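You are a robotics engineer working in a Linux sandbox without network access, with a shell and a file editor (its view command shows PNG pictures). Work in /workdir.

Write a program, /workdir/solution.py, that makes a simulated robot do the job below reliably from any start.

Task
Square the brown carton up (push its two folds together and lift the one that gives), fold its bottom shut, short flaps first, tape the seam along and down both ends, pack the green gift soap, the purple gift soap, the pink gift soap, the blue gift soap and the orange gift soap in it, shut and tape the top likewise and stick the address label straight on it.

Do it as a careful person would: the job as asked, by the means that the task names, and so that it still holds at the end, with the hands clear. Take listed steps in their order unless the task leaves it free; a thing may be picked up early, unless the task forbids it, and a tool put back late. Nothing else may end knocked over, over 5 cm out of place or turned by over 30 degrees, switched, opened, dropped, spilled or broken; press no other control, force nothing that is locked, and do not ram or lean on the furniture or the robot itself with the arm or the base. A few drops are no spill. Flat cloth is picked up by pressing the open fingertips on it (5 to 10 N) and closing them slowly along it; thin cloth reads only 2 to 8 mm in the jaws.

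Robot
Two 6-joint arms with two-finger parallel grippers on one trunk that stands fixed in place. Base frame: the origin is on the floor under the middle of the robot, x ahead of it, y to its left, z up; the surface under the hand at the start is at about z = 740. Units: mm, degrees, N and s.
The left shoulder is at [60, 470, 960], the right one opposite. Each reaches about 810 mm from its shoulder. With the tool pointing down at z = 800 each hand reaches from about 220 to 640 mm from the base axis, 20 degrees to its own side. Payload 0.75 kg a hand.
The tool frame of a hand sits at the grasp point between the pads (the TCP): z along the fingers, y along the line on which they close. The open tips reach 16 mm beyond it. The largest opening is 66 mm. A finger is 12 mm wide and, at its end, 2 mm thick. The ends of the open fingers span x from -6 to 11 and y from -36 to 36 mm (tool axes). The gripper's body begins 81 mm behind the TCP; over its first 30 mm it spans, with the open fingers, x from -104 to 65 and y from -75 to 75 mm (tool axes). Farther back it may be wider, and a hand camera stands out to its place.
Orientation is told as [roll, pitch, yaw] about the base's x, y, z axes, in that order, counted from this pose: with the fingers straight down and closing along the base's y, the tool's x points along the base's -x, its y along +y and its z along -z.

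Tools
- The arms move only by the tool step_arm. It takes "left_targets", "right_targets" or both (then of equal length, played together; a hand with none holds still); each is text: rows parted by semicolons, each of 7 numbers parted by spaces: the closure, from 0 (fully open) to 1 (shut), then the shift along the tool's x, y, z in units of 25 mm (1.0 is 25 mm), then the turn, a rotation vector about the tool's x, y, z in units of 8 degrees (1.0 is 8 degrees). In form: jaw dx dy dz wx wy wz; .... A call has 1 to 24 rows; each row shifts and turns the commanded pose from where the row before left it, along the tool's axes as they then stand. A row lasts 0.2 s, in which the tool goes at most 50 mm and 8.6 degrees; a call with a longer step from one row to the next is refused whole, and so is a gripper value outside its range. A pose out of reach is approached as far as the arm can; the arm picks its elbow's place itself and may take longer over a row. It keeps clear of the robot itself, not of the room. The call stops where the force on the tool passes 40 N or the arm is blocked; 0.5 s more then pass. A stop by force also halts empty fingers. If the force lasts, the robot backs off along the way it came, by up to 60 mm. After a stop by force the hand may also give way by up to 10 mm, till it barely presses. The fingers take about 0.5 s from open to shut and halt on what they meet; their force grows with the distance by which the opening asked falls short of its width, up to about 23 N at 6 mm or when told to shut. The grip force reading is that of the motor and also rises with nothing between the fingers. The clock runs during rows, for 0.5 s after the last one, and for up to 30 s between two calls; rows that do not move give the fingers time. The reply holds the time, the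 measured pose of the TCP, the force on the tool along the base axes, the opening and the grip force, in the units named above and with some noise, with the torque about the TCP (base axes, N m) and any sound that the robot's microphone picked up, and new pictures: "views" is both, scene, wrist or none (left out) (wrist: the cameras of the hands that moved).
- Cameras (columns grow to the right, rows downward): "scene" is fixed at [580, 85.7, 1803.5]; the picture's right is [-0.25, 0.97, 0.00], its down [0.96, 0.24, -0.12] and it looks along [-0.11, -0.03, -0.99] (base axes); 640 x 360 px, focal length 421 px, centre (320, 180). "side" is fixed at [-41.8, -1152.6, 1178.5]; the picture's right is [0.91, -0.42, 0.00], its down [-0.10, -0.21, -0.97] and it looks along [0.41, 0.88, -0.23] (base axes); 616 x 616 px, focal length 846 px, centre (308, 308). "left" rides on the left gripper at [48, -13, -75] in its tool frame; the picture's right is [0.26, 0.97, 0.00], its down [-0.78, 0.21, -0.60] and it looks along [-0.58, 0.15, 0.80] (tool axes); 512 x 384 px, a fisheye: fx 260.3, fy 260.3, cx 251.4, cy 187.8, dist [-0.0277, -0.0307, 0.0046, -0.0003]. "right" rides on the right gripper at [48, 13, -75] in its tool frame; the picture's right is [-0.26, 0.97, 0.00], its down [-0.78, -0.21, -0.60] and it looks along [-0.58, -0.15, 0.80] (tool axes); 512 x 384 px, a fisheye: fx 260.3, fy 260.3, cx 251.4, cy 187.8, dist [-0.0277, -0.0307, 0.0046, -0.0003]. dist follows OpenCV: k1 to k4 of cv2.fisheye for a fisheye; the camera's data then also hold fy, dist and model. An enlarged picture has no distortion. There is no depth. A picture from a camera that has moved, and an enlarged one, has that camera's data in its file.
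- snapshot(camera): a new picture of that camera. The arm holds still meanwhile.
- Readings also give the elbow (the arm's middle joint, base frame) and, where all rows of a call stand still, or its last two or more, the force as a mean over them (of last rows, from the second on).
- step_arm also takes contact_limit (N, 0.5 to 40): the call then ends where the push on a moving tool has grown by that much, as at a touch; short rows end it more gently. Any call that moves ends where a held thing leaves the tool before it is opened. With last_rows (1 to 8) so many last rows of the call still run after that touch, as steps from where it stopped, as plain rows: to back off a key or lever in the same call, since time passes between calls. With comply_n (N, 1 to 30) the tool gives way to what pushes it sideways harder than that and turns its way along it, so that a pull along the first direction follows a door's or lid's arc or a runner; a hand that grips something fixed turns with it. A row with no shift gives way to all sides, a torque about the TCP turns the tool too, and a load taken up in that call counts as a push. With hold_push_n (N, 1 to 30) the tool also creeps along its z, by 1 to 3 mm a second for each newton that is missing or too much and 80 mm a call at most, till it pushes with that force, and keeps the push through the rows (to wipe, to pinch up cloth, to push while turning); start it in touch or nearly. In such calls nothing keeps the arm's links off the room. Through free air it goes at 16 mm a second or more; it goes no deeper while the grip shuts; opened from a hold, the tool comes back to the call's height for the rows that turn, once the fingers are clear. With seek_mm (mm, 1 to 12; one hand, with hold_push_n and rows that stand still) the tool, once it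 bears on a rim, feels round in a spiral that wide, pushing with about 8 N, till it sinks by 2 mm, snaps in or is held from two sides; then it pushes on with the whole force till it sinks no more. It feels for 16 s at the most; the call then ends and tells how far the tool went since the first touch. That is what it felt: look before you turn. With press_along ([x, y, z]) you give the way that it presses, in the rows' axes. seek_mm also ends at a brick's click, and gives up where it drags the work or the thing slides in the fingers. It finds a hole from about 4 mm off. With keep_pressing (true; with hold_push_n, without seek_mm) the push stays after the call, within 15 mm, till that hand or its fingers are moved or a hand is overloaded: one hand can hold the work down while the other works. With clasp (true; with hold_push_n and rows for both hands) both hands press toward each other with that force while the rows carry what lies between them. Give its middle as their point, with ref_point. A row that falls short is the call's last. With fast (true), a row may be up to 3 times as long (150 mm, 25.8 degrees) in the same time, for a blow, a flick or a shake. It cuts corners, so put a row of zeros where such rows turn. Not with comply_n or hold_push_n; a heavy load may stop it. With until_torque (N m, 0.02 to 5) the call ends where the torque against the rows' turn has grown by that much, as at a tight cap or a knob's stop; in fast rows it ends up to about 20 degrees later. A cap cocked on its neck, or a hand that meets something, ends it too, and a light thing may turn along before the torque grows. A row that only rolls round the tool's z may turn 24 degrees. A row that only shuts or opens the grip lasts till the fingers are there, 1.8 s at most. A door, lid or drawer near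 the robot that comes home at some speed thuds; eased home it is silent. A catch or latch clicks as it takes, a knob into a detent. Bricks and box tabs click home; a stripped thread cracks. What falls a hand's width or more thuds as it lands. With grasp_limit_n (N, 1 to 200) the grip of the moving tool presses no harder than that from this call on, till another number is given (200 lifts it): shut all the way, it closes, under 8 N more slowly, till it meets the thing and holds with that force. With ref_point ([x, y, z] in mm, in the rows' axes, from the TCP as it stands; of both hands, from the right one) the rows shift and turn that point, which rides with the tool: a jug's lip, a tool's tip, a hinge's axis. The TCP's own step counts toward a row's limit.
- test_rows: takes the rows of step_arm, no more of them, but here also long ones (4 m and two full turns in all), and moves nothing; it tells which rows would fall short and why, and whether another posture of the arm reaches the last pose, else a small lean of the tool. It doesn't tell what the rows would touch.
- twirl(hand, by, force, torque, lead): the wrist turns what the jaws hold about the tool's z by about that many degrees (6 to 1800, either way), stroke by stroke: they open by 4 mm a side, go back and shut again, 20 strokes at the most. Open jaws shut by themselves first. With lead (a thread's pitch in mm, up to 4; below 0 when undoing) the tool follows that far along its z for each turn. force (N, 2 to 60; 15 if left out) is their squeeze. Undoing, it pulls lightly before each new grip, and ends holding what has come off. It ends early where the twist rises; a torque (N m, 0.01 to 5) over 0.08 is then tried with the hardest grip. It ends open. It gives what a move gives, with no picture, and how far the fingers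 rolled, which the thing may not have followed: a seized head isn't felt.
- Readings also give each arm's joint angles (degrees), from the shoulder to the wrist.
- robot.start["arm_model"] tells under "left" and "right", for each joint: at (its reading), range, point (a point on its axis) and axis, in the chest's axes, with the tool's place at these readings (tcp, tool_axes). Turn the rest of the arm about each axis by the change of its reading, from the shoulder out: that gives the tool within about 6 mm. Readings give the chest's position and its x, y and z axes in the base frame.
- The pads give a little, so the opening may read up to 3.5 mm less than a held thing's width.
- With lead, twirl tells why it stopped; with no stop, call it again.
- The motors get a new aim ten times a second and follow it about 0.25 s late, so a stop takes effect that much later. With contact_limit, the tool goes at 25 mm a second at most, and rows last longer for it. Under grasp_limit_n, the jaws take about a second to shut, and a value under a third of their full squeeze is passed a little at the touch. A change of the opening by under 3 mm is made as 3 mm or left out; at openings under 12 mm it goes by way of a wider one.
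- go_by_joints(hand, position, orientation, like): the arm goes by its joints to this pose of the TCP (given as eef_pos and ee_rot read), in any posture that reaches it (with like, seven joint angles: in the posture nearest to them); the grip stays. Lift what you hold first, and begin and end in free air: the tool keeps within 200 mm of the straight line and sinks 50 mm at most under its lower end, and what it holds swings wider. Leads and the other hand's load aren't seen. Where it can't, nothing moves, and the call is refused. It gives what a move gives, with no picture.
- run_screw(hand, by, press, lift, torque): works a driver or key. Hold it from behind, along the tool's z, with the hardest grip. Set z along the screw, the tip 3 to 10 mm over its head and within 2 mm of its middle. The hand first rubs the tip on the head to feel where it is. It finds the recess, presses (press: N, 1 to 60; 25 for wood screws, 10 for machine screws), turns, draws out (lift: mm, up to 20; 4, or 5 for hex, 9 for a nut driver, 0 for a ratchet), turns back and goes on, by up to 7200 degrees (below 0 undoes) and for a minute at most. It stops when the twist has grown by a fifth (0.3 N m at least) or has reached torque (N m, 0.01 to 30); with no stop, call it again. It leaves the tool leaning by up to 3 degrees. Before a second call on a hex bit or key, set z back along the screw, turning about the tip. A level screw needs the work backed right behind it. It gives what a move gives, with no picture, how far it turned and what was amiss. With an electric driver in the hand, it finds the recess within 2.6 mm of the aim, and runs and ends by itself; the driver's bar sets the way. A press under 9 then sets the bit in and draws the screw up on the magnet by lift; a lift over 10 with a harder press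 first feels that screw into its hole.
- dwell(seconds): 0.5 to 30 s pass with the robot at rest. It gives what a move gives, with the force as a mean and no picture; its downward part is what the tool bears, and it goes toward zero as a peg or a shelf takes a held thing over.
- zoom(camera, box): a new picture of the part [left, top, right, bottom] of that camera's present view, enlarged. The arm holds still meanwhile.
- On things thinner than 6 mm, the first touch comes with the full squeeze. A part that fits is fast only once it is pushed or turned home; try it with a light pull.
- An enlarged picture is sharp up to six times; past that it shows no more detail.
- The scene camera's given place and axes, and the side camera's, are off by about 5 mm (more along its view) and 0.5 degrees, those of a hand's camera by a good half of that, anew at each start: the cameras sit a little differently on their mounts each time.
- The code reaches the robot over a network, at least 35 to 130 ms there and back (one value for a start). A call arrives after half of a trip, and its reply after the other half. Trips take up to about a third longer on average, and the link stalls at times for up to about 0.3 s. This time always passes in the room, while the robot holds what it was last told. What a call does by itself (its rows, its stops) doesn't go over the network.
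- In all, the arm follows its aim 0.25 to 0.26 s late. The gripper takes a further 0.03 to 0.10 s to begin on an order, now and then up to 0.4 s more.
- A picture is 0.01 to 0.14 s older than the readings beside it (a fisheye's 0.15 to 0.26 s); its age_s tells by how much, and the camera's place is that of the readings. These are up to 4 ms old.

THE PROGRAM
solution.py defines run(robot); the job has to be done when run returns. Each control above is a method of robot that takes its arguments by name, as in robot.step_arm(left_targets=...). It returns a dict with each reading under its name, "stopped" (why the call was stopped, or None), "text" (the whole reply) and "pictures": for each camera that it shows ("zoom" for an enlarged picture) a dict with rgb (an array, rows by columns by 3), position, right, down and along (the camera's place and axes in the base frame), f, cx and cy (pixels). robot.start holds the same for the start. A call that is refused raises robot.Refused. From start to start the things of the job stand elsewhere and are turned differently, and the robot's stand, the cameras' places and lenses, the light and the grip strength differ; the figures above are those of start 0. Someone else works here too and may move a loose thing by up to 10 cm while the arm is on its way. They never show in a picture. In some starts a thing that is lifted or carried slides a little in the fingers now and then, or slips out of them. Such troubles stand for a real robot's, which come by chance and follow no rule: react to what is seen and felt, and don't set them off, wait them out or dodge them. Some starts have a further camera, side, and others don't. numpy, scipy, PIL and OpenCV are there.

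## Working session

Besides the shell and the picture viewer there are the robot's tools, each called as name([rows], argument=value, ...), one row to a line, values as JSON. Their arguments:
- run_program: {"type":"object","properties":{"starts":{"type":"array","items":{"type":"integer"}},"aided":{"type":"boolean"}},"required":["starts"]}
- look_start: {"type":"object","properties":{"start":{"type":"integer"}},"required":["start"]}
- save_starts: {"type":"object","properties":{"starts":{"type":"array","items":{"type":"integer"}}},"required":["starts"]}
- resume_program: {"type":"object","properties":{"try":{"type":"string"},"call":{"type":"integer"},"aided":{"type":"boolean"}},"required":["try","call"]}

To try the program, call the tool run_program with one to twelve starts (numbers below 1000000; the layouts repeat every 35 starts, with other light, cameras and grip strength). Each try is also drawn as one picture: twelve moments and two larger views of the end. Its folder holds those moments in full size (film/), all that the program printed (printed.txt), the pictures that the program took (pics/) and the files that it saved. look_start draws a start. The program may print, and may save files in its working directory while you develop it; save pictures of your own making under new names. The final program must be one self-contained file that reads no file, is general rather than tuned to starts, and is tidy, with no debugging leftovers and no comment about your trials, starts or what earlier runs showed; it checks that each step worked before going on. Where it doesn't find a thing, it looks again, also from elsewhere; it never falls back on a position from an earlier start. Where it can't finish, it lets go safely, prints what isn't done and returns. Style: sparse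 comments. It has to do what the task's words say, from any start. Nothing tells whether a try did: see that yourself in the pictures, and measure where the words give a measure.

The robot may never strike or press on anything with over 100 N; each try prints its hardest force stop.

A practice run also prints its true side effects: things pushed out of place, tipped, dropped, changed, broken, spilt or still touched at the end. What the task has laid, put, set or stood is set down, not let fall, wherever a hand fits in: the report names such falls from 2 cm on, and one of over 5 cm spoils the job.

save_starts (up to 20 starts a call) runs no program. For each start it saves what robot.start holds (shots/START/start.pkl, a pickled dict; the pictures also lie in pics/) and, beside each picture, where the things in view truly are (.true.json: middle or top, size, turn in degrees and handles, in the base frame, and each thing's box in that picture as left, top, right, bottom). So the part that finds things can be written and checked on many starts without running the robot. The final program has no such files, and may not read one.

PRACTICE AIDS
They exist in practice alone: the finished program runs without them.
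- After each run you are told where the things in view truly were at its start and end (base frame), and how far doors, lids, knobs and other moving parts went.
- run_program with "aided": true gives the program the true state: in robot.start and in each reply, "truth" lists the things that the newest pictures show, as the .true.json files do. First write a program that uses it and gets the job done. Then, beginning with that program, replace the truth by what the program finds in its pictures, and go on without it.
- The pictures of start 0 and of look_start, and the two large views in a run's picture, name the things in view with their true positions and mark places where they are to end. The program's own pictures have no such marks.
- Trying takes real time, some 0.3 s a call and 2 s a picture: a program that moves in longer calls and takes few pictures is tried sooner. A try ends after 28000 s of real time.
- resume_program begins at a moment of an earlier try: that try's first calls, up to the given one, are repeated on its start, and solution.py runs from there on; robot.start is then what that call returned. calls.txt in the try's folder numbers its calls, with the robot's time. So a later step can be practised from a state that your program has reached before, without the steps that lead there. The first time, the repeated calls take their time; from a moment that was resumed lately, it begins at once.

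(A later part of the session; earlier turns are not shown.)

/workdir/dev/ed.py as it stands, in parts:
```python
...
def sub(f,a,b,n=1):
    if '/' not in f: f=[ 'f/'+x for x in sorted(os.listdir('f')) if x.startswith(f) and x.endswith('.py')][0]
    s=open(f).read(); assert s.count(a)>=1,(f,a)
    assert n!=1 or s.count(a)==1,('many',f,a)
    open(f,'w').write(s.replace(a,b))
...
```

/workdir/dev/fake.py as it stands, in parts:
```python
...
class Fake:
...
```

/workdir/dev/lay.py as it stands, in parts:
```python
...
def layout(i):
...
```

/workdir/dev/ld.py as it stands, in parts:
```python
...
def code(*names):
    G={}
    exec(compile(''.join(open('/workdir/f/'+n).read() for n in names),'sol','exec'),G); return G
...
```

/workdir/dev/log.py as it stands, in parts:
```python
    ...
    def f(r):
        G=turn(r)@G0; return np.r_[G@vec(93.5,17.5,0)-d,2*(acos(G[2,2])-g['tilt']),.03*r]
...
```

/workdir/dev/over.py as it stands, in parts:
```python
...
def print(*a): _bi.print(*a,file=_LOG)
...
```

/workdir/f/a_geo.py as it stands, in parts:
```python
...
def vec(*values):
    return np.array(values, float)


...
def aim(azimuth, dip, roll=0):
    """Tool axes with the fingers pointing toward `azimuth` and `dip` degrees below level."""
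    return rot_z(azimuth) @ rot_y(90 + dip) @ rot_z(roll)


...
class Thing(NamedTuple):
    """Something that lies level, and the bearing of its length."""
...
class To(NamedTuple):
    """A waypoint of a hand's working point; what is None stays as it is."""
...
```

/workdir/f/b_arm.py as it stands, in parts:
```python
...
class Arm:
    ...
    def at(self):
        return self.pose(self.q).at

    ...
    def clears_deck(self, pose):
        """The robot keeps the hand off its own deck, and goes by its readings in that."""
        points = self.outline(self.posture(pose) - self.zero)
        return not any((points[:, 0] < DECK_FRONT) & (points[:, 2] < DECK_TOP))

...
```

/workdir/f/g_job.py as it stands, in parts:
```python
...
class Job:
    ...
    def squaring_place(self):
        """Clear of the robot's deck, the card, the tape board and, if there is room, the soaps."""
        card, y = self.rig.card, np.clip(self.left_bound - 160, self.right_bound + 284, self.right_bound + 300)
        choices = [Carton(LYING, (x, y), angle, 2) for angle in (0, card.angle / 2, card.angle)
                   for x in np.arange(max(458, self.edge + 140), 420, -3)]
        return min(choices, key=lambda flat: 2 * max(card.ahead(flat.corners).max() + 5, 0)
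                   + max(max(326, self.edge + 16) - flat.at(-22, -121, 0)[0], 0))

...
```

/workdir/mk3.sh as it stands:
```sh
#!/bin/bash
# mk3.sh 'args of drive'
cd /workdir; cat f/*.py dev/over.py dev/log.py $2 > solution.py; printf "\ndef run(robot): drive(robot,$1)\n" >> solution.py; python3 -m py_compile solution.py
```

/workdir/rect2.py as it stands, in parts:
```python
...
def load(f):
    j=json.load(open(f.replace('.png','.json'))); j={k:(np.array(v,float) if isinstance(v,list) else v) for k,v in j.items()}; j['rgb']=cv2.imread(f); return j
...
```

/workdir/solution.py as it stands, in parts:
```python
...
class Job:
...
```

```bash
cd /workdir && cat dev/fake.py dev/dry2.py dev/over.py dev/log.py dev/one.py dev/tr.sh dev/tl.sh dev/ed.py
```

```text
"kinematic stand-in for the robot"
import pickle,numpy as np,json
from scipy.spatial.transform import Rotation as Rot
R0=np.diag([-1.,1,-1])
class Fake:
    class Refused(Exception): pass
    def __init__(s,i,G):
        s.start=pickle.load(open(f'/workdir/shots/{i}/start.pkl','rb')); s.G=G; s.t=0; s.n=0; s.pics=0; s.i=i
        class Rg: robot=s
        s.A={h:G['Arm'](Rg,h) for h in ('left','right')}; s.q={h:a.q for h,a in s.A.items()}; s.jaw={h:0 for h in s.A}; s.watch=None
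        for a in s.A.values(): a.tip=np.zeros(3)
    def reply(s,**k):
        s.n+=1; r=dict(stopped=None,text='',time_s=s.t,**k)
        for h,a in s.A.items():
            q=s.q[h]; q=q+s.G['SAG']*a.gravity(q); p,R,_=a.forward(q)
            r.update({h+'_eef_pos':p,h+'_ee_rot':Rot.from_matrix(R@R0).as_euler('xyz',True),h+'_finger_gap':66*(1-s.jaw[h]),h+'_joint angles':np.insert(q,2,0)})
        return r
    def step_arm(s,**k):
        T={h:np.array([[float(v) for v in r.split()] for r in k[h+'_targets'].split(';')]) for h in s.A if h+'_targets' in k}; P={h:s.A[h].forward(s.q[h])[:2] for h in T}
        n=len(list(T.values())[0]); assert n<=24
        for i in range(n):
            for h in T:
                a=s.A[h]; r=T[h][i]; p,R=P[h]
                assert np.linalg.norm(r[1:4])*25<=50 and np.linalg.norm(r[4:])*8<=8.6,r
                p=p+R@r[1:4]*25; R=R@Rot.from_rotvec(np.radians(r[4:]*8)).as_matrix(); s.q[h]=a.track([s.G['To'](p,R)],s.q[h])[0]; s.jaw[h]=r[0]; P[h]=p,R
                if s.watch: s.watch(h,s.q[h])
            s.both()
        s.t+=.2*n+.7; return s.reply()
    def go_by_joints(s,hand,position,orientation,like):
        s.q[hand]=np.delete(like,2); s.t+=1.5; return s.reply()
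    def dwell(s,seconds): s.t+=seconds; return s.reply()
    def zoom(s,camera,box): s.pics+=1; return s.reply(pictures={'zoom':s.start['pictures'][camera]},truth=json.load(open(f'/workdir/shots/{s.i}/pics/000_scene.true.json'))['things']+json.load(open(f'/workdir/shots/{s.i}/pics/000_side.true.json'))['things'])
    def snapshot(s,camera): s.pics+=1; return s.reply(pictures={camera:s.start['pictures'][camera]})
    def test_rows(s,**k): return s.reply()
"kinematic dry run of the job over layouts: python3 dry2.py [-v] layouts..."
from ld import *
from lay import layout
from fake import Fake
import traceback,os
G=code(*sorted(f for f in os.listdir('/workdir/f') if f.endswith('.py'))); globals().update(G)
B=pickle.load(open('/workdir/dev/bounds.pkl','rb'))
def bounds(i):
    E,c,a=B[i]; lx=layout(i)['label'][0]
    if i in (9,16,17,21,34): E=min((208,258,308),key=lambda e:abs(lx-e-118)); c=(E+(355 if i==34 else 378),c[1],740)
    return E,Thing(vec(*c),a)
G['SAG'][:]=0; G['STICTION'][:]=0; G['STICTION_LOADED'][:]=0; G['STIFFNESS'][:]*=1e3
class Dry(Job):
    stage=''
    def look(s,expected=None,*_,**k):
        if expected is not None and not hasattr(s,'edge'): expected=Carton(LYING,s.L['c'],s.L['yaw']+90,2)
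        s.carton=s.rig.carton=expected or s.carton; s.rig.tuck(); return s.carton
    def find_label(s,*a): return Thing(vec(*s.L['label'],824),s.L.get('lyaw',-90)+90)
    def find_gun(s): return Thing(s.label.at(0,109,-46),s.label.angle)
    def find_soaps(s): return {k:Thing(vec(*c,779),y) for k,(c,y) in s.L['soaps'].items()}
Eye.survey=lambda s:None
G['refined']=lambda p,t,*a:t; G['taped_part']=lambda *a:1; G['find_label']=lambda p,near,span,angle:Thing(near,angle)
def feel(s,reach,way=-UP): z=752 if s.side<0 else 741.5; s.move(To(level(s.at,z))); return s.at[2]
Arm.feel=feel
_read=Arm.read
def read(s,r):
    _read(s,r); s.gap=getattr(s.rig,'gap',s.gap)
Arm.read=read
GAPS=dict(take_soap=49,stand_up=3,take_gun=21,splay=3,drag=3,pack=49,take_label=.5)
def wrapstage(n):
    f=getattr(Job,n)
    def g(s,*a,**k):
        old=s.stage; s.stage=n; s.rig.gap=GAPS.get(n,getattr(s.rig,'gap',0)); r=f(s,*a,**k); s.stage=old; return r
    setattr(Dry,n,g)
ST='slide pin lift_fold stand_up fold_short_flaps fold_long_flaps hold_shut take_gun run_tape put_gun clasp splay pack drag hold_short_flaps fold_top take_label lay_label press_label'.split()
for n in ST:
    if hasattr(Job,n): wrapstage(n)
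if os.path.exists('/workdir/dev/dry_extra.py'): exec(open('/workdir/dev/dry_extra.py').read())
GUNPTS=ROLLER+np.array([(128+53*cos(a)-232.5,29+53*sin(a)+33,z) for a in range(0,360,30) for z in (-29,29)])@GUN_IN_HAND.T
V='-v' in sys.argv; ids=[int(a) for a in sys.argv[1:] if a[0]!='-'] or range(35)
for i in ids:
    r=Fake(i,G); j=Dry(r); j.L=layout(i); G['find_bounds']=lambda *a:bounds(i); W={}
    def watch(h,q):
        a=r.A[h]; p,R,(P,_)=a.forward(q); o=p+(np.vstack([HAND_OUTLINE,GUNPTS]) if j.stage=='run_tape' and h=='right' else HAND_OUTLINE)@R.T; w=W.setdefault((j.stage,h[0]),[0,999,999,999,999])
        if j.stage==os.environ.get('DRAW'): TRACE.append(o)
        low=o[o[:,2]<839]; w[0]=max(w[0],norm(P[3]-P[0])); w[1]=min(w[1],margin(q)); w[2]=min(w[2],abs(q[4]))
        w[3]=min(w[3],low[:,0].min()-185 if len(low) else 999); w[4]=min(w[4],((o[:,2]-740)*.72-j.rig.card.ahead(o)+999*((o[:,1]<getattr(j,'right_bound',0)+5)|(o[:,1]>getattr(j,'right_bound',0)+490))).min())
    r.watch=watch; r.both=lambda:hands_apart(r,j.stage); msg=''
    try:
        for step in STEPS: step(j) if callable(step) else getattr(j,step)()
    except Trouble as t: msg=f'FAIL {j.stage}: {t}'+(traceback.format_exc() if V else '')
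    bad=[f"{k[0][:12]}.{k[1]}:"+','.join(n+f'{v:.0f}' for n,v,b in zip(('w','m','s','deck','card'),w,(w[0]>564,w[1]<3,w[2]<6,w[3]<0,w[4]<5)) if b or V) for k,w in W.items() if V or w[0]>564 or w[1]<3 or w[2]<6 or w[3]<0 or w[4]<5]
    print(i,f't{r.t:.0f}',('\n  ' if V else ' ').join(bad),'|',*[f'{k[0][:9]}.{k[1]}{v:.0f}' for k,v in LEAN.items() if v>4],'| near',*[f'{k[:11]}{v:.0f}' for k,v in NEAR.items() if v<30],msg); '-w' in sys.argv and print(*[(k,v) for k,v in WHERE.items() if NEAR[k]<30],sep='\n'); LEAN.clear(); NEAR.clear()
    if TRACE:
        pic=Picture(r.start['pictures']['scene']); im=cv2.resize(pic.rgb,None,fx=2,fy=2); P=np.vstack(TRACE); TRACE.clear(); c=j.rig.card
        gap=(P[:,2]-740)*.72-c.ahead(P)
        for p in pic.pixel(P[gap<3]): cv2.circle(im,tuple((2*p).astype(int).tolist()),2,(255,0,0),-1)
        for p in pic.pixel(np.array([c.at(0,y) for y in range(-300,300,10)])): cv2.circle(im,tuple((2*p).astype(int).tolist()),1,(0,255,255),-1)
        m=(2*pic.pixel(c.at(-60,-100))).astype(int); im=im[max(m[1]-200,0):m[1]+200,max(m[0]-280,0):m[0]+280].copy(); cv2.putText(im,str(i),(4,16),0,.55,(255,255,0),2)
        globals().setdefault('IMS',[]).append(im); sheet(IMS,3)
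# ---- development overlay (not part of the final program)
import pickle as _pk, os as _os, json as _js, time as _tm, traceback as _tb
np.set_printoptions(precision=1, suppress=True, linewidth=170)
class Dev:
    r=None; n=0; truth={}; t=0; t0=_tm.time(); tag=''; meta=None
_LOG=open('log.txt','w',buffering=1); import builtins as _bi
def print(*a): _bi.print(*a,file=_LOG)
_call=Rig.call
def _logged(self,tool,**k):
    Dev.n+=1; f=getattr(self.robot,tool)
    class P:
        Refused=self.robot.Refused
        def __getattr__(s,name):
            def g(**kw):
                r=f(**kw); Dev.t=r.get('time_s',Dev.t); Dev.r=r if 'left_force' in r else Dev.r
                for t in r.get('truth',None) or []: Dev.truth[t['name'].replace('brown carton ','')]=dict(t,t=Dev.t,n=Dev.n)
                for cam,p in (r.get('pictures') or {}).items():
                    _os.makedirs('shot',exist_ok=True)
                    _pk.dump(dict({a:b for a,b in p.items() if a!='rgb'},png=cv2.imencode('.png',p['rgb'][...,::-1])[1],camera=kw.get('camera'),truth=r.get('truth'),tag=Dev.tag,meta=Dev.meta),open(f'shot/{Dev.n:04d}.pkl','wb'))
                for ln in r['text'].split('\n'):
                    if tool!='test_rows' and any(w in ln for w in('short by','heard')): print(f'#{Dev.n} NOTE',ln[:150])
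                if r['stopped']: print(f'#{Dev.n} STOP',r['stopped'][:130])
                return r
            return g
    robot=self.robot; self.robot=P()
    try: return _call(self,tool,**k)
    finally: self.robot=robot
Rig.call=_logged

# ---- development logging
import io as _io, sys as _sys
def fresh(k,age=1): t=Dev.truth.get(k); return t if t and Dev.n-t['n']<age else None
def true_middle():
    for a,b in (('brown carton','back wall'),('left wall','right wall')):
        if fresh(a,4) and fresh(b,4):
            p,q=vec(*Dev.truth[a]['centre']),vec(*Dev.truth[b]['centre']); return (p+q)/2,p-q,a[0]
    return None,None,None
def hinges():
    K=('right wall','right bottom flap','left bottom flap','front bottom flap','back bottom flap','right top flap','left top flap','front top flap','back top flap')
    v=[f"{Dev.truth[k]['now']:.0f}" if fresh(k,4) else '?' for k in K]; return f"w{v[0]} b[{' '.join(v[1:5])}] t[{' '.join(v[5:])}]"
def say(*a): print(f'#{Dev.n}',*a)
_look=Job.look
def look(s,*expected,**k):
    Dev.tag='look '+Dev.step; e=expected[0] if expected else s.carton; Dev.meta=dict(stance=e.stance,state=e.state,freedom=k,error=s.eye.error)
    c=_look(s,*expected,**k); m,d,w=true_middle(); Dev.meta=None; Dev.tag=Dev.step; err=''
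    if m is not None:
        Dev.off=m-c.middle; err=f'true-est {Dev.off}'
        if abs(d[2])<20 and norm(d)>100 and c.stance!=LYING: err+=f' {wrap(bearing(d)-c.angle,90):.0f}'
    say('look',c.stance[:6],c.state.round().astype(int),'moved',(c.state-e.state)[:3].round().astype(int),err,hinges()); return c
Job.look=look
def peek(job,point,span):
    "a picture for me only"
    side=job.rig.robot_pictures.get('side')
    if side is None: return job.eye.zoom(point,span)
    p=Picture(side); h=min(span*p.scale(point)/2,308); m=np.clip(p.pixel(point),h,616-h); job.rig.call('zoom',camera='side',box=[int(v) for v in (*m-h,*m+h)])
def true_gun(arm):
    g=fresh('red tape gun')
    if not g: return None,None
    hp=vec(*g['handles'][0]); d=vec(*g['centre'])-hp; G0=arm.rot@GUN_IN_HAND
    def f(r):
        G=turn(r)@G0; return np.r_[G@vec(93.5,17.5,0)-d,2*(acos(G[2,2])-g['tilt']),.03*r]
    G=turn(least_squares(f,ZERO+.01).x)@G0
    return hp+G@vec(232.5,-33,0),G
_move=Arm.move
def move(s,*w,**k):
    _move(s,*w,**k)
    if Dev.zs is not None: Dev.zs.append('%.1f/%.0f'%(s.at[2]-740,Dev.r[s.name+'_force'][2]))
    if _sys._getframe(1).f_code.co_name=='lift_fold' and k.get('speed')==40: Dev.lift.append('%.0f/%.1f/%.0f,%.0f'%(s.rig.left.force[2],s.rig.left.at[2]-740,s.lag[1],s.lag[2]))
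    if Dev.gun and s.tip is ROLLER:
        j=Dev.job; b=j.carton; peek(j,s.at+UP*40,380); X,G=true_gun(s); f=lambda v:vec(v@b.u,v@b.n,v[2])
        say('gun goal',f(s.goal.at-b.top).round(),'read',f(s.at-b.top).round(),'F%.0f g%.1f'%(norm(s.row.push),s.gap),*(() if X is None else ('true',f(X-Dev.off*vec(1,1,0)-b.top).round(),'tool',((X-Dev.off*vec(1,1,0)-s.at)@s.rot).round(),'tilt %.0f lean %.0f swing %.0f'%(atan(-f(G[:,0])[0],-G[2,0]),acos(G[2,2])-90,wrap(bearing(G[:,2])-b.angle+180)))))
Arm.move=move
_feel=Arm.feel
def feel(s,*a,**k):
    Dev.zs=[]
    try: x=_feel(s,*a,**k); return x
    finally: say('felt',s.name,' '.join(Dev.zs)); Dev.zs=None
Dev.zs=None
Arm.feel=feel
_grip=Arm.grip
def grip(s,jaw,*a,**k):
    _grip(s,jaw,*a,**k)
    if jaw==1: say('gap',s.gap,'N',Dev.r[s.name+'_finger_force'],'lag',s.lag)
Arm.grip=grip
_follow=Rig.follow
def follow(s,ways,**k):
    n=Dev.n; _follow(s,ways,**k); b=s.carton; f=lambda v:vec(v@b.u,v@b.n,v[2]).round()
    if Dev.peek: peek(Dev.job,b.top+UP*30,420)
    say('followed',Dev.n-n,*[f'{a.name[0]} at {f(a.at-b.top)} lag {f(a.lag)} push {f(a.row.push)}' for a in ways],*([hinges()] if Dev.peek else []))
Rig.follow=follow
def traced(name):
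    f=getattr(Job,name)
    def g(s,*a,**k):
        r=f(s,*a,**k); say('end',name,*[f'{x.name[0]}z{x.at[2]:.0f}' for x in s.rig.arms if x.busy]); return r
    setattr(Job,name,g)
for _n in 'pin hold_shut take_gun put_gun'.split(): traced(_n)
class _P(_pk.Pickler):
    def persistent_id(s,o):
        if o is Dev.robot: return 'robot'
        if isinstance(o,type) and globals().get(o.__name__) is o and o.__module__==Job.__module__: return o.__name__
class _U(_pk.Unpickler):
    def persistent_load(s,i): return Dev.robot if i=='robot' else globals()[i]
Dev.peek=False; Dev.step=''; Dev.gun=True; Dev.off=ZERO
def drive(robot,resume=None,last=99,peeks=False):
    "resume=(run folder, step index)"
    Dev.robot=robot; first=0; Dev.peek=peeks
    if resume:
        import glob
        first=resume[1]; Dev.n,Dev.off,job=_U(open(glob.glob(f"/workdir/runs/{resume[0]}_start{_os.getcwd().split('_start')[1]}/ck{first}.pkl")[0],'rb')).load()
        for a in job.rig.arms: a.read(robot.start)
        job.carton=job.rig.carton
    else:
        job=Job(robot); job.rig.robot_pictures=robot.start['pictures']
    Dev.job=job
    for i,(name,step) in list(enumerate(job.steps()))[first:last+1]:
        _P(open(f'ck{i}.pkl','wb')).dump((Dev.n,Dev.off,job)); Dev.step=Dev.tag=name; say('==',i,name,f't{Dev.t:.0f} real{_tm.time()-Dev.t0:.0f}')
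        def told():
            try: return step()
            except Trouble as e:
                say('TROUBLE',str(e)[:150],[f'{f.name}:{f.lineno}' for f in _tb.extract_tb(e.__traceback__)[1:5]],*[f'{a.name[0]}{a.at.round()} gap{a.gap}' for a in job.rig.arms])
                try: peek(job,job.carton.middle,600); job.eye.overview(); say(hinges())
                except Exception: pass
                raise
        try: job.attempt(told)
        except Exception as e:
            say('FAILED',repr(e),[f'{f.name}:{f.lineno}' for f in _tb.extract_tb(e.__traceback__)[1:6]])
            try: peek(job,job.carton.middle,600); job.eye.overview(); say(hinges())
            except Exception: pass
            return
        if i==0: say('zero',job.left.zero,job.right.zero,'bounds',round(job.edge),round(job.right_bound),round(job.left_bound),job.rig.card,'n',len(job.eye.sights))
    say('DONE',f't{Dev.t:.0f} real{_tm.time()-Dev.t0:.0f}')


_refined=refined
def refined(picture,thing,shape,*a):
    r=_refined(picture,thing,shape,*a)
    if picture.place[2]<1300 and len(a)==2 and a[0]>10: say('glance',None if r is None else ((r.middle-thing.middle)[:2].round(),round(r.angle-thing.angle)))
    return r
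_tp=taped_part
def taped_part(*a): r=_tp(*a); say('taped %.2f'%r); return r
_rt=Job.run_tape
def run_tape(s,ends): _rt(s,ends); say('ends',ends)
Job.run_tape=run_tape
_fl=find_label
def find_label(picture,near,*a):
    r=_fl(picture,near,*a); say('label',r and ((r.middle-near)[:2].round(),round(r.angle-(a[1] if len(a)>1 else 0),1))); return r

_lf=Job.lift_fold
def lift_fold_(s,f):
    Dev.lift=['dip%.0f %.0f/%.1f'%(acos(s.left.rot[2,2])-90,s.left.force[2],s.left.at[2]-740)]
    try: _lf(s,f)
    finally: say('lift',*Dev.lift)
Job.lift_fold=lift_fold_
TRIES=1
#!/bin/bash
# tr.sh run : troubles and endings
for d in /workdir/runs/$1_start*; do echo "--- ${d##*_}"; grep -E "TROUBLE|FAILED|DONE|STOP|taped|ends|label|Error" $d/log.txt | grep -v "== " | cut -c1-${2:-190} | sed 's/np.float64//g; s/array//g' | awk '{k=$2 $3 $4 $5 $6; if(c[k]++<2)print}'; done
#!/bin/bash
# tl.sh run start from-step [lines] : compact log
grep -A${4:-400} "== $3 " /workdir/runs/$1_start$2/log.txt | sed 's/np.float64//g; s/array//g; s/\. / /g; s/\.\]/]/g; s/\[ */[/g; s/  */ /g; s/gun goal/G/; s/NOTE heard://; s/ lean / /; s/ swing / /; s/ read / /; s/out of reach, approached as far as the arm can//' | cut -c1-150
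import os; os.chdir('/workdir')
def sub(f,a,b,n=1):
    if '/' not in f: f=[ 'f/'+x for x in sorted(os.listdir('f')) if x.startswith(f) and x.endswith('.py')][0]
    s=open(f).read(); assert s.count(a)>=1,(f,a)
    assert n!=1 or s.count(a)==1,('many',f,a)
    open(f,'w').write(s.replace(a,b))
def cut(f,a,b,new):
    "replace from a up to (not including) b"
    f=[ 'f/'+x for x in sorted(os.listdir('f')) if x.startswith(f) and x.endswith('.py')][0]
    s=open(f).read(); i=s.index(a); j=s.index(b,i+1) if b else len(s); open(f,'w').write(s[:i]+new+s[j:])
```

```bash
cd /workdir && cat dev/dry_extra.py && python3 - <<'E'
import sys; sys.path.insert(0,'dev')
from ed import *
sub('dev/fake.py',"r.update({h+'_eef_pos':p,","r.update({h+'_force':[0,0,0],h+'_eef_pos':p,")
E
cd dev && time python3 dry2.py 20 29 32 33
```

```text
STEPS=[lambda j:[s() for n,s in j.steps()]]
Dry.find_soap=lambda s,c:s.soaps[c]
Dry.find_label=lambda s,near,span,angle=0:Thing(vec(*s.L['label'],824),s.L.get('lyaw',-90)+90) if angle==0 else Thing(near,angle)
Eye.glance=lambda *a:None
class _S(list):
    def __contains__(s,x): return True
_ri=Rig.__init__
def _i(s,r): _ri(s,r); s.sounds=_S()
Rig.__init__=_i
_eased=Arm.eased
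def eased(s,p):
    q=_eased(s,p)
    if q is not p and sys._getframe(2).f_code.co_name=='track' and sys._getframe(3).f_code.co_name!='track' and 'postures' not in [sys._getframe(k).f_code.co_name for k in (3,4)]:
        k=(j.stage,s.name[0]); LEAN[k]=max(LEAN.get(k,0),norm(turn_between(p.rot,q.rot)))
    return q
Arm.eased=eased; LEAN={}
if '-q' in sys.argv:
    _play=Rig.play
    def play(s,paths,**k):
        if j.stage in os.environ.get('S','').split(): print(j.stage,*[f'{a.name[0]} {p[-1][0].round()}' for a,p in paths.items()],sys._getframe(2).f_lineno)
        _play(s,paths,**k)
    Rig.play=play
def _cloud():
    P=[]
    def box(x,y,z):
        g=np.array(np.meshgrid(*[np.linspace(a,b,max(2,int((b-a)/14)+1)) for a,b in (x,y,z)])).reshape(3,-1).T
        P.append(g[((g==[x[0],y[0],z[0]])|(g==[x[1],y[1],z[1]])).any(axis=1)])
    box((-28,28),(-75,75),(-98,-73)); box((45,65),(-25,25),(-90,-70)); box((-110,-60),(-25,25),(-138,-96)); box((-32,32),(-32,32),(-200,-98))
    return np.vstack(P)
CLOUD=_cloud()
def hand_cloud(a,q,jaw):
    p,R,_=a.forward(q); g=33*(1-jaw)
    F=[(sx*x,sy*(g+y),z) for z,x,y in ((16,5,2),(5,9,8),(-5,12,13),(-20,17,19),(-35,22,25),(-50,30,25),(-70,30,25)) for sx in (-1,0,1) for sy in (-1,1)]
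    return p+np.vstack([CLOUD,F])@R.T
NEAR={}
def hands_apart(r,stage):
    c=[hand_cloud(r.A[h],r.q[h],r.jaw[h]) for h in ('left','right')]
    if norm(c[0].mean(0)-c[1].mean(0))<400:
        from scipy.spatial.distance import cdist
        D=cdist(*c)
        if D.min()<NEAR.get(stage,999):
            NEAR[stage]=D.min(); ix=np.unravel_index(D.argmin(),D.shape); WHERE[stage]=[((c[k][ix[k]]-r.A[h].forward(r.q[h])[0])@r.A[h].forward(r.q[h])[1]).round() for k,h in enumerate(('left','right'))]+[sys._getframe(7).f_lineno]
WHERE={}
TRACE=[]
20 t991 pin.l:deck-0 | | near lift_fold19 fold_short_26 splay10 hold_short_23 fold_top25 lay_label8 
29 t1013 pin.l:deck-4 lift_fold.l:deck-20 run_tape.r:deck-21,card-8 take_label.r:deck-4 lay_label.r:deck-12 | | near lift_fold7 fold_short_25 splay10 hold_short_23 fold_top25 lay_label11 
32 t1003 pin.l:deck-3 lift_fold.l:deck-12 run_tape.r:deck-27,card-49 take_label.r:deck-3 lay_label.r:deck-10 | | near lift_fold19 fold_short_21 splay10 hold_short_23 fold_top25 lay_label12 
33 t974 pin.l:deck-0 | | near lift_fold20 fold_short_17 splay18 hold_short_23 fold_top25 lay_label6 
real	0m25.676s
user	0m25.523s
sys	0m0.067s
```

```bash
cd /workdir && cat dev/all.sh; cat > dev/t_dip.py <<'E'
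from ld import *
from lay import layout
from fake import Fake
import os
G=code(*sorted(f for f in os.listdir('/workdir/f') if f.endswith('.py'))); globals().update(G)
B=pickle.load(open('/workdir/dev/bounds.pkl','rb'))
def bounds(i):
    E,c,a=B[i]; lx=layout(i)['label'][0]
    if i in (9,16,17,21,34): E=min((208,258,308),key=lambda e:abs(lx-e-118)); c=(E+(355 if i==34 else 378),c[1],740)
    return E,Thing(vec(*c),a)
out=[]
for i in range(35):
    r=Fake(i,G); j=Job(r); L=layout(i); j.label=Thing(vec(*L['label'],824),L.get('lyaw',-90)+90)
    j.soaps={k:Thing(vec(*c,779),y) for k,(c,y) in L['soaps'].items()}
    j.right_bound=j.label.at(80,198)[1]; j.left_bound=min(s.at(a,b)[1] for s in j.soaps.values() for a in (-39,39) for b in (-25,25))
    j.edge,j.rig.card=bounds(i); flat=j.squaring_place(); arm=j.left
    d=[next((dip for dip in range(41,66) if arm.clears_deck(To(flat.at(-22,ac,4),aim(flat.angle,dip,90),1))),66) for ac in (-125,-112)]
    out.append(f'{i}: E{j.edge:.0f} card{j.rig.card.middle[0]:.0f},{j.rig.card.angle:.0f} x{flat.top[0]:.0f} a{flat.angle:.0f} dip{d}')
print('\n'.join(' | '.join(out[k:k+3]) for k in range(0,35,3)))
E
cd dev && python3 t_dip.py
```

```text
#!/bin/bash
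cd /workdir/dev; export OMP_NUM_THREADS=1
python3 dry2.py $(seq 0 17) > /tmp/d1.txt 2>&1 & python3 dry2.py $(seq 18 34) > /tmp/d2.txt 2>&1; wait; cat /tmp/d1.txt /tmp/d2.txt | cut -c1-260
0: E308 card684,0 x458 a0 dip[41, 41] | 1: E208 card592,0 x458 a0 dip[41, 41] | 2: E258 card608,4 x458 a0 dip[41, 41]
3: E258 card624,-2 x458 a0 dip[41, 41] | 4: E258 card626,6 x458 a0 dip[41, 41] | 5: E308 card666,2 x458 a0 dip[41, 41]
6: E308 card694,0 x458 a0 dip[41, 41] | 7: E258 card638,0 x458 a0 dip[41, 41] | 8: E258 card644,1 x458 a0 dip[41, 41]
9: E308 card686,1 x458 a0 dip[41, 41] | 10: E258 card638,0 x458 a0 dip[41, 41] | 11: E308 card690,0 x458 a0 dip[41, 41]
12: E258 card648,0 x458 a0 dip[41, 41] | 13: E258 card648,0 x458 a0 dip[41, 41] | 14: E308 card652,-3 x458 a0 dip[41, 41]
15: E208 card586,0 x458 a0 dip[41, 41] | 16: E208 card586,0 x458 a0 dip[41, 41] | 17: E258 card636,0 x458 a0 dip[41, 41]
18: E208 card604,0 x458 a0 dip[41, 41] | 19: E308 card700,0 x458 a0 dip[41, 41] | 20: E258 card636,0 x458 a0 dip[41, 41]
21: E258 card636,0 x458 a0 dip[41, 41] | 22: E308 card690,3 x458 a0 dip[41, 41] | 23: E258 card630,0 x458 a0 dip[41, 41]
24: E208 card600,0 x458 a0 dip[41, 41] | 25: E208 card586,0 x458 a0 dip[41, 41] | 26: E258 card636,2 x458 a0 dip[41, 41]
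27: E208 card572,0 x446 a0 dip[47, 41] | 28: E308 card696,0 x458 a0 dip[41, 41] | 29: E208 card564,9 x422 a9 dip[64, 49]
30: E208 card586,0 x458 a0 dip[41, 41] | 31: E258 card642,0 x458 a0 dip[41, 41] | 32: E208 card562,-8 x446 a-8 dip[47, 41]
33: E308 card640,5 x458 a0 dip[41, 41] | 34: E258 card613,7 x458 a0 dip[41, 41]
```

```bash
cd /workdir && ./mk3.sh "last=5" dev/one.py
```

```text
(no output)
```

run_program(starts=[64,67,68,42,61], aided=true)

```text
start 64: the program ran to its end; ended at 238 s after 130 calls; force stops 0; side effects: none; picture: runs/115_start64/film.png
truly, at the start (base frame, mm): brown carton middle [423.0, -14.0, 742.0], turned -90.0 degrees; green gift soap middle [287.0, 333.0, 764.0], turned -88.0 degrees; brown carton inside top [384.0, -14.0, 818.0], turned -90.0 degrees; purple gift soap middle [285.0, 223.0, 764.0], turned -95.0 degrees; pink gift soap middle [372.0, 331.0, 764.0], turned -93.0 degrees; blue gift soap middle [370.0, 221.0, 764.0], turned -86.0 degrees; orange gift soap middle [456.0, 275.0, 764.0], turned -89.0 degrees; address label middle [318.0, -480.0, 824.0], turned -91.0 degrees; brown carton front bottom flap middle [339.0, -14.0, 742.0], turned to 0.0 degrees (shut 90.0, open 0.0); brown carton left bottom flap middle [343.0, 21.0, 748.0], turned to 0.0 degrees (shut 90.0, open 0.0); brown carton back bottom flap middle [340.0, -164.0, 751.0], turned to 0.0 degrees (shut 90.0, open 0.0); brown carton left wall middle [423.0, 21.0, 748.0], turned to 2.0 degrees (shut 90.0, open 0.0); brown carton back wall middle [424.0, -164.0, 751.0], turned to 178.0 degrees (shut 90.0, open 0.0); brown carton left top flap middle [503.0, 21.0, 748.0], turned to 0.0 degrees (shut 90.0, open 0.0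); brown carton front top flap middle [507.0, -14.0, 742.0], turned to 0.0 degrees (shut 90.0, open 0.0); brown carton back top flap middle [507.0, -164.0, 751.0], turned to 0.0 degrees (shut 90.0, open 0.0)
truly, at the end (base frame, mm): brown carton middle [435.0, 14.0, 742.0], turned -82.0 degrees; green gift soap middle [287.0, 333.0, 764.0], turned -88.0 degrees; brown carton inside top [396.0, 8.0, 818.0], turned -82.0 degrees; purple gift soap middle [285.0, 223.0, 764.0], turned -95.0 degrees; pink gift soap middle [372.0, 331.0, 764.0], turned -93.0 degrees; blue gift soap middle [370.0, 221.0, 764.0], turned -86.0 degrees; orange gift soap middle [456.0, 275.0, 764.0], turned -89.0 degrees; address label middle [318.0, -480.0, 824.0], turned -91.0 degrees; label feeder middle [344.0, -481.0, 786.0], turned -91.0 degrees
truly, parts that move: brown carton front bottom flap turns from 90 (shut) to 0 (open) degrees: 0 at the start, 0 to 0.1 on the way, 0.1 at the end; brown carton left bottom flap turns from 90 (shut) to 0 (open) degrees: 0 at the start, -0.6 to 0.4 on the way, -0.6 at the end; brown carton back bottom flap turns from 90 (shut) to 0 (open) degrees: 0 at the start, -0.3 to 5.4 on the way, 0.2 at the end; brown carton left wall turns from 90 (shut) to 0 (open) degrees: 2 at the start, 2 to 51.4 on the way, 14.8 at the end; brown carton back wall turns from 90 (shut) to 0 (open) degrees: 178 at the start, 128.6 to 178 on the way, 165.2 at the end; brown carton left top flap turns from 90 (shut) to 0 (open) degrees: 0 at the start, 0 to 0 on the way, 0 at the end; brown carton front top flap turns from 90 (shut) to 0 (open) degrees: 0 at the start, 0 to 0.2 on the way, 0.2 at the end; brown carton back top flap turns from 90 (shut) to 0 (open)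 degrees: 0 at the start, 0 to 0 on the way, 0 at the end

start 67: the program ran to its end; ended at 1032 s after 727 calls; force stops 0; side effects: none; picture: runs/115_start67/film.png
truly, at the start (base frame, mm): brown carton middle [394.0, 62.0, 742.0], turned -86.0 degrees; green gift soap middle [302.0, 261.0, 764.0], turned -6.0 degrees; brown carton inside top [354.0, 59.0, 818.0], turned -86.0 degrees; purple gift soap middle [410.0, 245.0, 764.0], turned -13.0 degrees; pink gift soap middle [314.0, 345.0, 764.0], turned -11.0 degrees; blue gift soap middle [423.0, 329.0, 764.0], turned -4.0 degrees; orange gift soap middle [382.0, 421.0, 764.0], turned -7.0 degrees; address label middle [319.0, -400.0, 824.0], turned -91.0 degrees; brown carton front bottom flap middle [310.0, 56.0, 742.0], turned to 0.0 degrees (shut 90.0, open 0.0); brown carton left bottom flap middle [311.0, 91.0, 748.0], turned to 0.0 degrees (shut 90.0, open 0.0); brown carton back bottom flap middle [322.0, -94.0, 751.0], turned to 0.0 degrees (shut 90.0, open 0.0); brown carton left wall middle [391.0, 97.0, 748.0], turned to 2.0 degrees (shut 90.0, open 0.0); brown carton back wall middle [405.0, -87.0, 751.0], turned to 178.0 degrees (shut 90.0, open 0.0); brown carton left top flap middle [471.0, 103.0, 748.0], turned to 0.0 degrees (shut 90.0, open 0.0); brown carton front top flap middle [477.0, 69.0, 742.0], turned to 0.0 degrees (shut 90.0, open 0.0); brown carton back top flap middle [489.0, -81.0, 751.0], turned to -0.0 degrees (shut 90.0, open 0.0)
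truly, at the end (base frame, mm): brown carton middle [317.0, -125.0, 861.0], turned -39.0 degrees; green gift soap middle [302.0, 262.0, 764.0], turned -6.0 degrees; brown carton inside top [365.0, -65.0, 901.0], turned -39.0 degrees; purple gift soap middle [413.0, 254.0, 764.0], turned -7.0 degrees; pink gift soap middle [315.0, 346.0, 764.0], turned -11.0 degrees; blue gift soap middle [423.0, 329.0, 764.0], turned -4.0 degrees; orange gift soap middle [382.0, 421.0, 764.0], turned -7.0 degrees; address label middle [319.0, -400.0, 824.0], turned -91.0 degrees
truly, parts that move: brown carton front bottom flap turns from 90 (shut) to 0 (open) degrees: 0 at the start, -6.2 to 90.3 on the way, 89.9 at the end; brown carton left bottom flap turns from 90 (shut) to 0 (open) degrees: 0 at the start, -0.5 to 155.6 on the way, 93.1 at the end; brown carton back bottom flap turns from 90 (shut) to 0 (open) degrees: 0 at the start, -1.6 to 90.4 on the way, 90.3 at the end; brown carton left wall turns from 90 (shut) to 0 (open) degrees: 2 at the start, 2 to 135 on the way, 88.6 at the end; brown carton back wall turns from 90 (shut) to 0 (open) degrees: 178 at the start, 45 to 178 on the way, 91.4 at the end; brown carton left top flap turns from 90 (shut) to 0 (open) degrees: 0 at the start, 0 to 0 on the way, 0 at the end; brown carton front top flap turns from 90 (shut) to 0 (open) degrees: 0 at the start, -0.7 to 3.1 on the way, 1.1 at the end; brown carton back top flap turns from 90 (shut) to 0 (open) degrees: -0 at the start, -1.5 to 1.6 on the way, 1.1 at the end

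start 68: the program ran to its end; ended at 281 s after 147 calls; force stops 0; side effects: none; picture: runs/115_start68/film.png
truly, at the start (base frame, mm): brown carton middle [475.0, 168.0, 742.0], turned -76.0 degrees; green gift soap middle [423.0, 378.0, 764.0], turned -2.0 degrees; brown carton inside top [436.0, 159.0, 818.0], turned -76.0 degrees; purple gift soap middle [532.0, 369.0, 764.0], turned -9.0 degrees; pink gift soap middle [429.0, 462.0, 764.0], turned -7.0 degrees; blue gift soap middle [539.0, 454.0, 764.0], turned 0.0 degrees; orange gift soap middle [491.0, 543.0, 764.0], turned -3.0 degrees; address label middle [416.0, -311.0, 824.0], turned -90.0 degrees; brown carton back bottom flap middle [430.0, 2.0, 751.0], turned to 0.0 degrees (shut 90.0, open 0.0); brown carton front bottom flap middle [393.0, 148.0, 742.0], turned to 0.0 degrees (shut 90.0, open 0.0); brown carton back wall middle [511.0, 23.0, 751.0], turned to 178.0 degrees (shut 90.0, open 0.0); brown carton left bottom flap middle [389.0, 183.0, 748.0], turned to 0.0 degrees (shut 90.0, open 0.0); brown carton left wall middle [466.0, 202.0, 748.0], turned to 2.0 degrees (shut 90.0, open 0.0); brown carton back top flap middle [592.0, 43.0, 751.0], turned to 0.0 degrees (shut 90.0, open 0.0); red tape gun middle [504.0, -185.0, 778.0], turned 0.0 degrees; brown carton front top flap middle [556.0, 188.0, 742.0], turned to 0.0 degrees (shut 90.0, open 0.0)
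truly, at the end (base frame, mm): brown carton middle [470.0, 183.0, 742.0], turned -93.0 degrees; green gift soap middle [423.0, 378.0, 764.0], turned -2.0 degrees; brown carton inside top [430.0, 185.0, 818.0], turned -93.0 degrees; purple gift soap middle [532.0, 369.0, 764.0], turned -9.0 degrees; pink gift soap middle [429.0, 462.0, 764.0], turned -7.0 degrees; blue gift soap middle [539.0, 454.0, 764.0], turned 0.0 degrees; orange gift soap middle [491.0, 543.0, 764.0], turned -3.0 degrees; address label middle [416.0, -311.0, 824.0], turned -90.0 degrees
truly, parts that move: brown carton back bottom flap turns from 90 (shut) to 0 (open) degrees: 0 at the start, -0.2 to 0 on the way, -0.2 at the end; brown carton front bottom flap turns from 90 (shut) to 0 (open) degrees: 0 at the start, -0.6 to 0.2 on the way, 0.2 at the end; brown carton back wall turns from 90 (shut) to 0 (open) degrees: 178 at the start, 175.7 to 178 on the way, 178 at the end; brown carton left bottom flap turns from 90 (shut) to 0 (open) degrees: 0 at the start, 0 to 0.5 on the way, 0.2 at the end; brown carton left wall turns from 90 (shut) to 0 (open) degrees: 2 at the start, 2 to 4.3 on the way, 2 at the end; brown carton back top flap turns from 90 (shut) to 0 (open) degrees: 0 at the start, 0 to 0.1 on the way, 0.1 at the end; brown carton front top flap turns from 90 (shut) to 0 (open) degrees: 0 at the start, 0 to 0.1 on the way, 0.1 at the end; brown carton left top flap turns from 90 (shut) to 0 (open) degrees: 0 at the start, 0 to 0 on the way, 0 at the end

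start 42: the program ran to its end; ended at 233 s after 126 calls; force stops 0; side effects: none; picture: runs/115_start42/film.png
truly, at the start (base frame, mm): brown carton middle [411.0, 112.0, 742.0], turned -91.0 degrees; green gift soap middle [371.0, 313.0, 764.0], turned -2.0 degrees; brown carton inside top [371.0, 113.0, 818.0], turned -91.0 degrees; purple gift soap middle [481.0, 304.0, 764.0], turned -9.0 degrees; pink gift soap middle [378.0, 398.0, 764.0], turned -7.0 degrees; blue gift soap middle [488.0, 388.0, 764.0], turned 0.0 degrees; orange gift soap middle [441.0, 478.0, 764.0], turned -3.0 degrees; address label middle [374.0, -345.0, 824.0], turned -90.0 degrees; brown carton back bottom flap middle [324.0, -36.0, 751.0], turned to 0.0 degrees (shut 90.0, open 0.0); brown carton front bottom flap middle [327.0, 114.0, 742.0], turned to 0.0 degrees (shut 90.0, open 0.0); brown carton right bottom flap middle [327.0, -72.0, 744.0], turned to -0.0 degrees (shut 90.0, open 0.0); brown carton left bottom flap middle [332.0, 149.0, 748.0], turned to 0.0 degrees (shut 90.0, open 0.0); brown carton back wall middle [408.0, -38.0, 751.0], turned to 178.0 degrees (shut 90.0, open 0.0); soap board middle [433.0, 393.0, 744.0], turned -5.0 degrees; brown carton left wall middle [412.0, 147.0, 748.0], turned to 2.0 degrees (shut 90.0, open 0.0); brown carton back top flap middle [492.0, -40.0, 751.0], turned to 0.0 degrees (shut 90.0, open 0.0)
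truly, at the end (base frame, mm): brown carton middle [456.0, 142.0, 742.0], turned -91.0 degrees; green gift soap middle [371.0, 313.0, 764.0], turned -2.0 degrees; brown carton inside top [416.0, 143.0, 819.0], turned -91.0 degrees; purple gift soap middle [481.0, 304.0, 764.0], turned -9.0 degrees; pink gift soap middle [378.0, 398.0, 764.0], turned -7.0 degrees; blue gift soap middle [488.0, 388.0, 764.0], turned 0.0 degrees; orange gift soap middle [441.0, 478.0, 764.0], turned -3.0 degrees; address label middle [374.0, -345.0, 824.0], turned -90.0 degrees
truly, parts that move: brown carton back bottom flap turns from 90 (shut) to 0 (open) degrees: 0 at the start, 0 to 0 on the way, 0 at the end; brown carton front bottom flap turns from 90 (shut) to 0 (open) degrees: 0 at the start, 0 to 0.1 on the way, -0 at the end; brown carton right bottom flap turns from 90 (shut) to 0 (open) degrees: -0 at the start, -0 to 0.4 on the way, 0.4 at the end; brown carton left bottom flap turns from 90 (shut) to 0 (open) degrees: 0 at the start, 0 to 0.5 on the way, 0.4 at the end; brown carton back wall turns from 90 (shut) to 0 (open) degrees: 178 at the start, 177.8 to 178 on the way, 178 at the end; brown carton left wall turns from 90 (shut) to 0 (open) degrees: 2 at the start, 2 to 2.2 on the way, 2 at the end; brown carton back top flap turns from 90 (shut) to 0 (open) degrees: 0 at the start, 0 to 0 on the way, 0 at the end; brown carton left top flap turns from 90 (shut) to 0 (open) degrees: 0 at the start, 0 to 0 on the way, 0 at the end

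start 61: the program ran to its end; ended at 320 s after 179 calls; force stops 0; side effects: none; picture: runs/115_start61/film.png
truly, at the start (base frame, mm): brown carton middle [401.0, 159.0, 742.0], turned -66.0 degrees; green gift soap middle [507.0, 360.0, 764.0], turned 73.0 degrees; brown carton inside top [364.0, 143.0, 818.0], turned -66.0 degrees; purple gift soap middle [545.0, 463.0, 764.0], turned 66.0 degrees; pink gift soap middle [427.0, 389.0, 764.0], turned 68.0 degrees; blue gift soap middle [465.0, 493.0, 764.0], turned 75.0 degrees; orange gift soap middle [366.0, 470.0, 764.0], turned 72.0 degrees; address label middle [365.0, -337.0, 824.0], turned -89.0 degrees; brown carton back bottom flap middle [385.0, -12.0, 751.0], turned to 0.0 degrees (shut 90.0, open 0.0); brown carton right bottom flap middle [403.0, -42.0, 744.0], turned to -0.0 degrees (shut 90.0, open 0.0); brown carton back wall middle [461.0, 22.0, 751.0], turned to 178.0 degrees (shut 90.0, open 0.0); brown carton right wall middle [476.0, -10.0, 744.0], turned to 2.0 degrees (shut 90.0, open 0.0); brown carton front bottom flap middle [324.0, 125.0, 742.0], turned to 0.0 degrees (shut 90.0, open 0.0); brown carton left bottom flap middle [313.0, 159.0, 748.0], turned to 0.0 degrees (shut 90.0, open 0.0); brown carton back top flap middle [538.0, 56.0, 751.0], turned to 0.0 degrees (shut 90.0, open 0.0); brown carton left wall middle [386.0, 191.0, 748.0], turned to 2.0 degrees (shut 90.0, open 0.0)
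truly, at the end (base frame, mm): brown carton middle [330.0, -55.0, 861.0], turned -38.0 degrees; green gift soap middle [507.0, 360.0, 764.0], turned 73.0 degrees; brown carton inside top [377.0, 6.0, 901.0], turned -38.0 degrees; purple gift soap middle [545.0, 463.0, 764.0], turned 66.0 degrees; pink gift soap middle [427.0, 389.0, 764.0], turned 68.0 degrees; blue gift soap middle [465.0, 493.0, 764.0], turned 75.0 degrees; orange gift soap middle [366.0, 470.0, 764.0], turned 72.0 degrees; address label middle [365.0, -337.0, 824.0], turned -89.0 degrees
truly, parts that move: brown carton back bottom flap turns from 90 (shut) to 0 (open) degrees: 0 at the start, -1.9 to 1.4 on the way, -1.5 at the end; brown carton right bottom flap turns from 90 (shut) to 0 (open) degrees: -0 at the start, -0.1 to 148 on the way, 96.1 at the end; brown carton back wall turns from 90 (shut) to 0 (open) degrees: 178 at the start, 45 to 178 on the way, 92.6 at the end; brown carton right wall turns from 90 (shut) to 0 (open) degrees: 2 at the start, 2 to 135 on the way, 87.4 at the end; brown carton front bottom flap turns from 90 (shut) to 0 (open) degrees: 0 at the start, -1.5 to 1.2 on the way, -1.5 at the end; brown carton left bottom flap turns from 90 (shut) to 0 (open) degrees: 0 at the start, 0 to 153 on the way, 95.9 at the end; brown carton back top flap turns from 90 (shut) to 0 (open) degrees: 0 at the start, 0 to 0.2 on the way, 0.2 at the end; brown carton left wall turns from 90 (shut) to 0 (open) degrees: 2 at the start, 2 to 135 on the way, 87.4 at the end
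```

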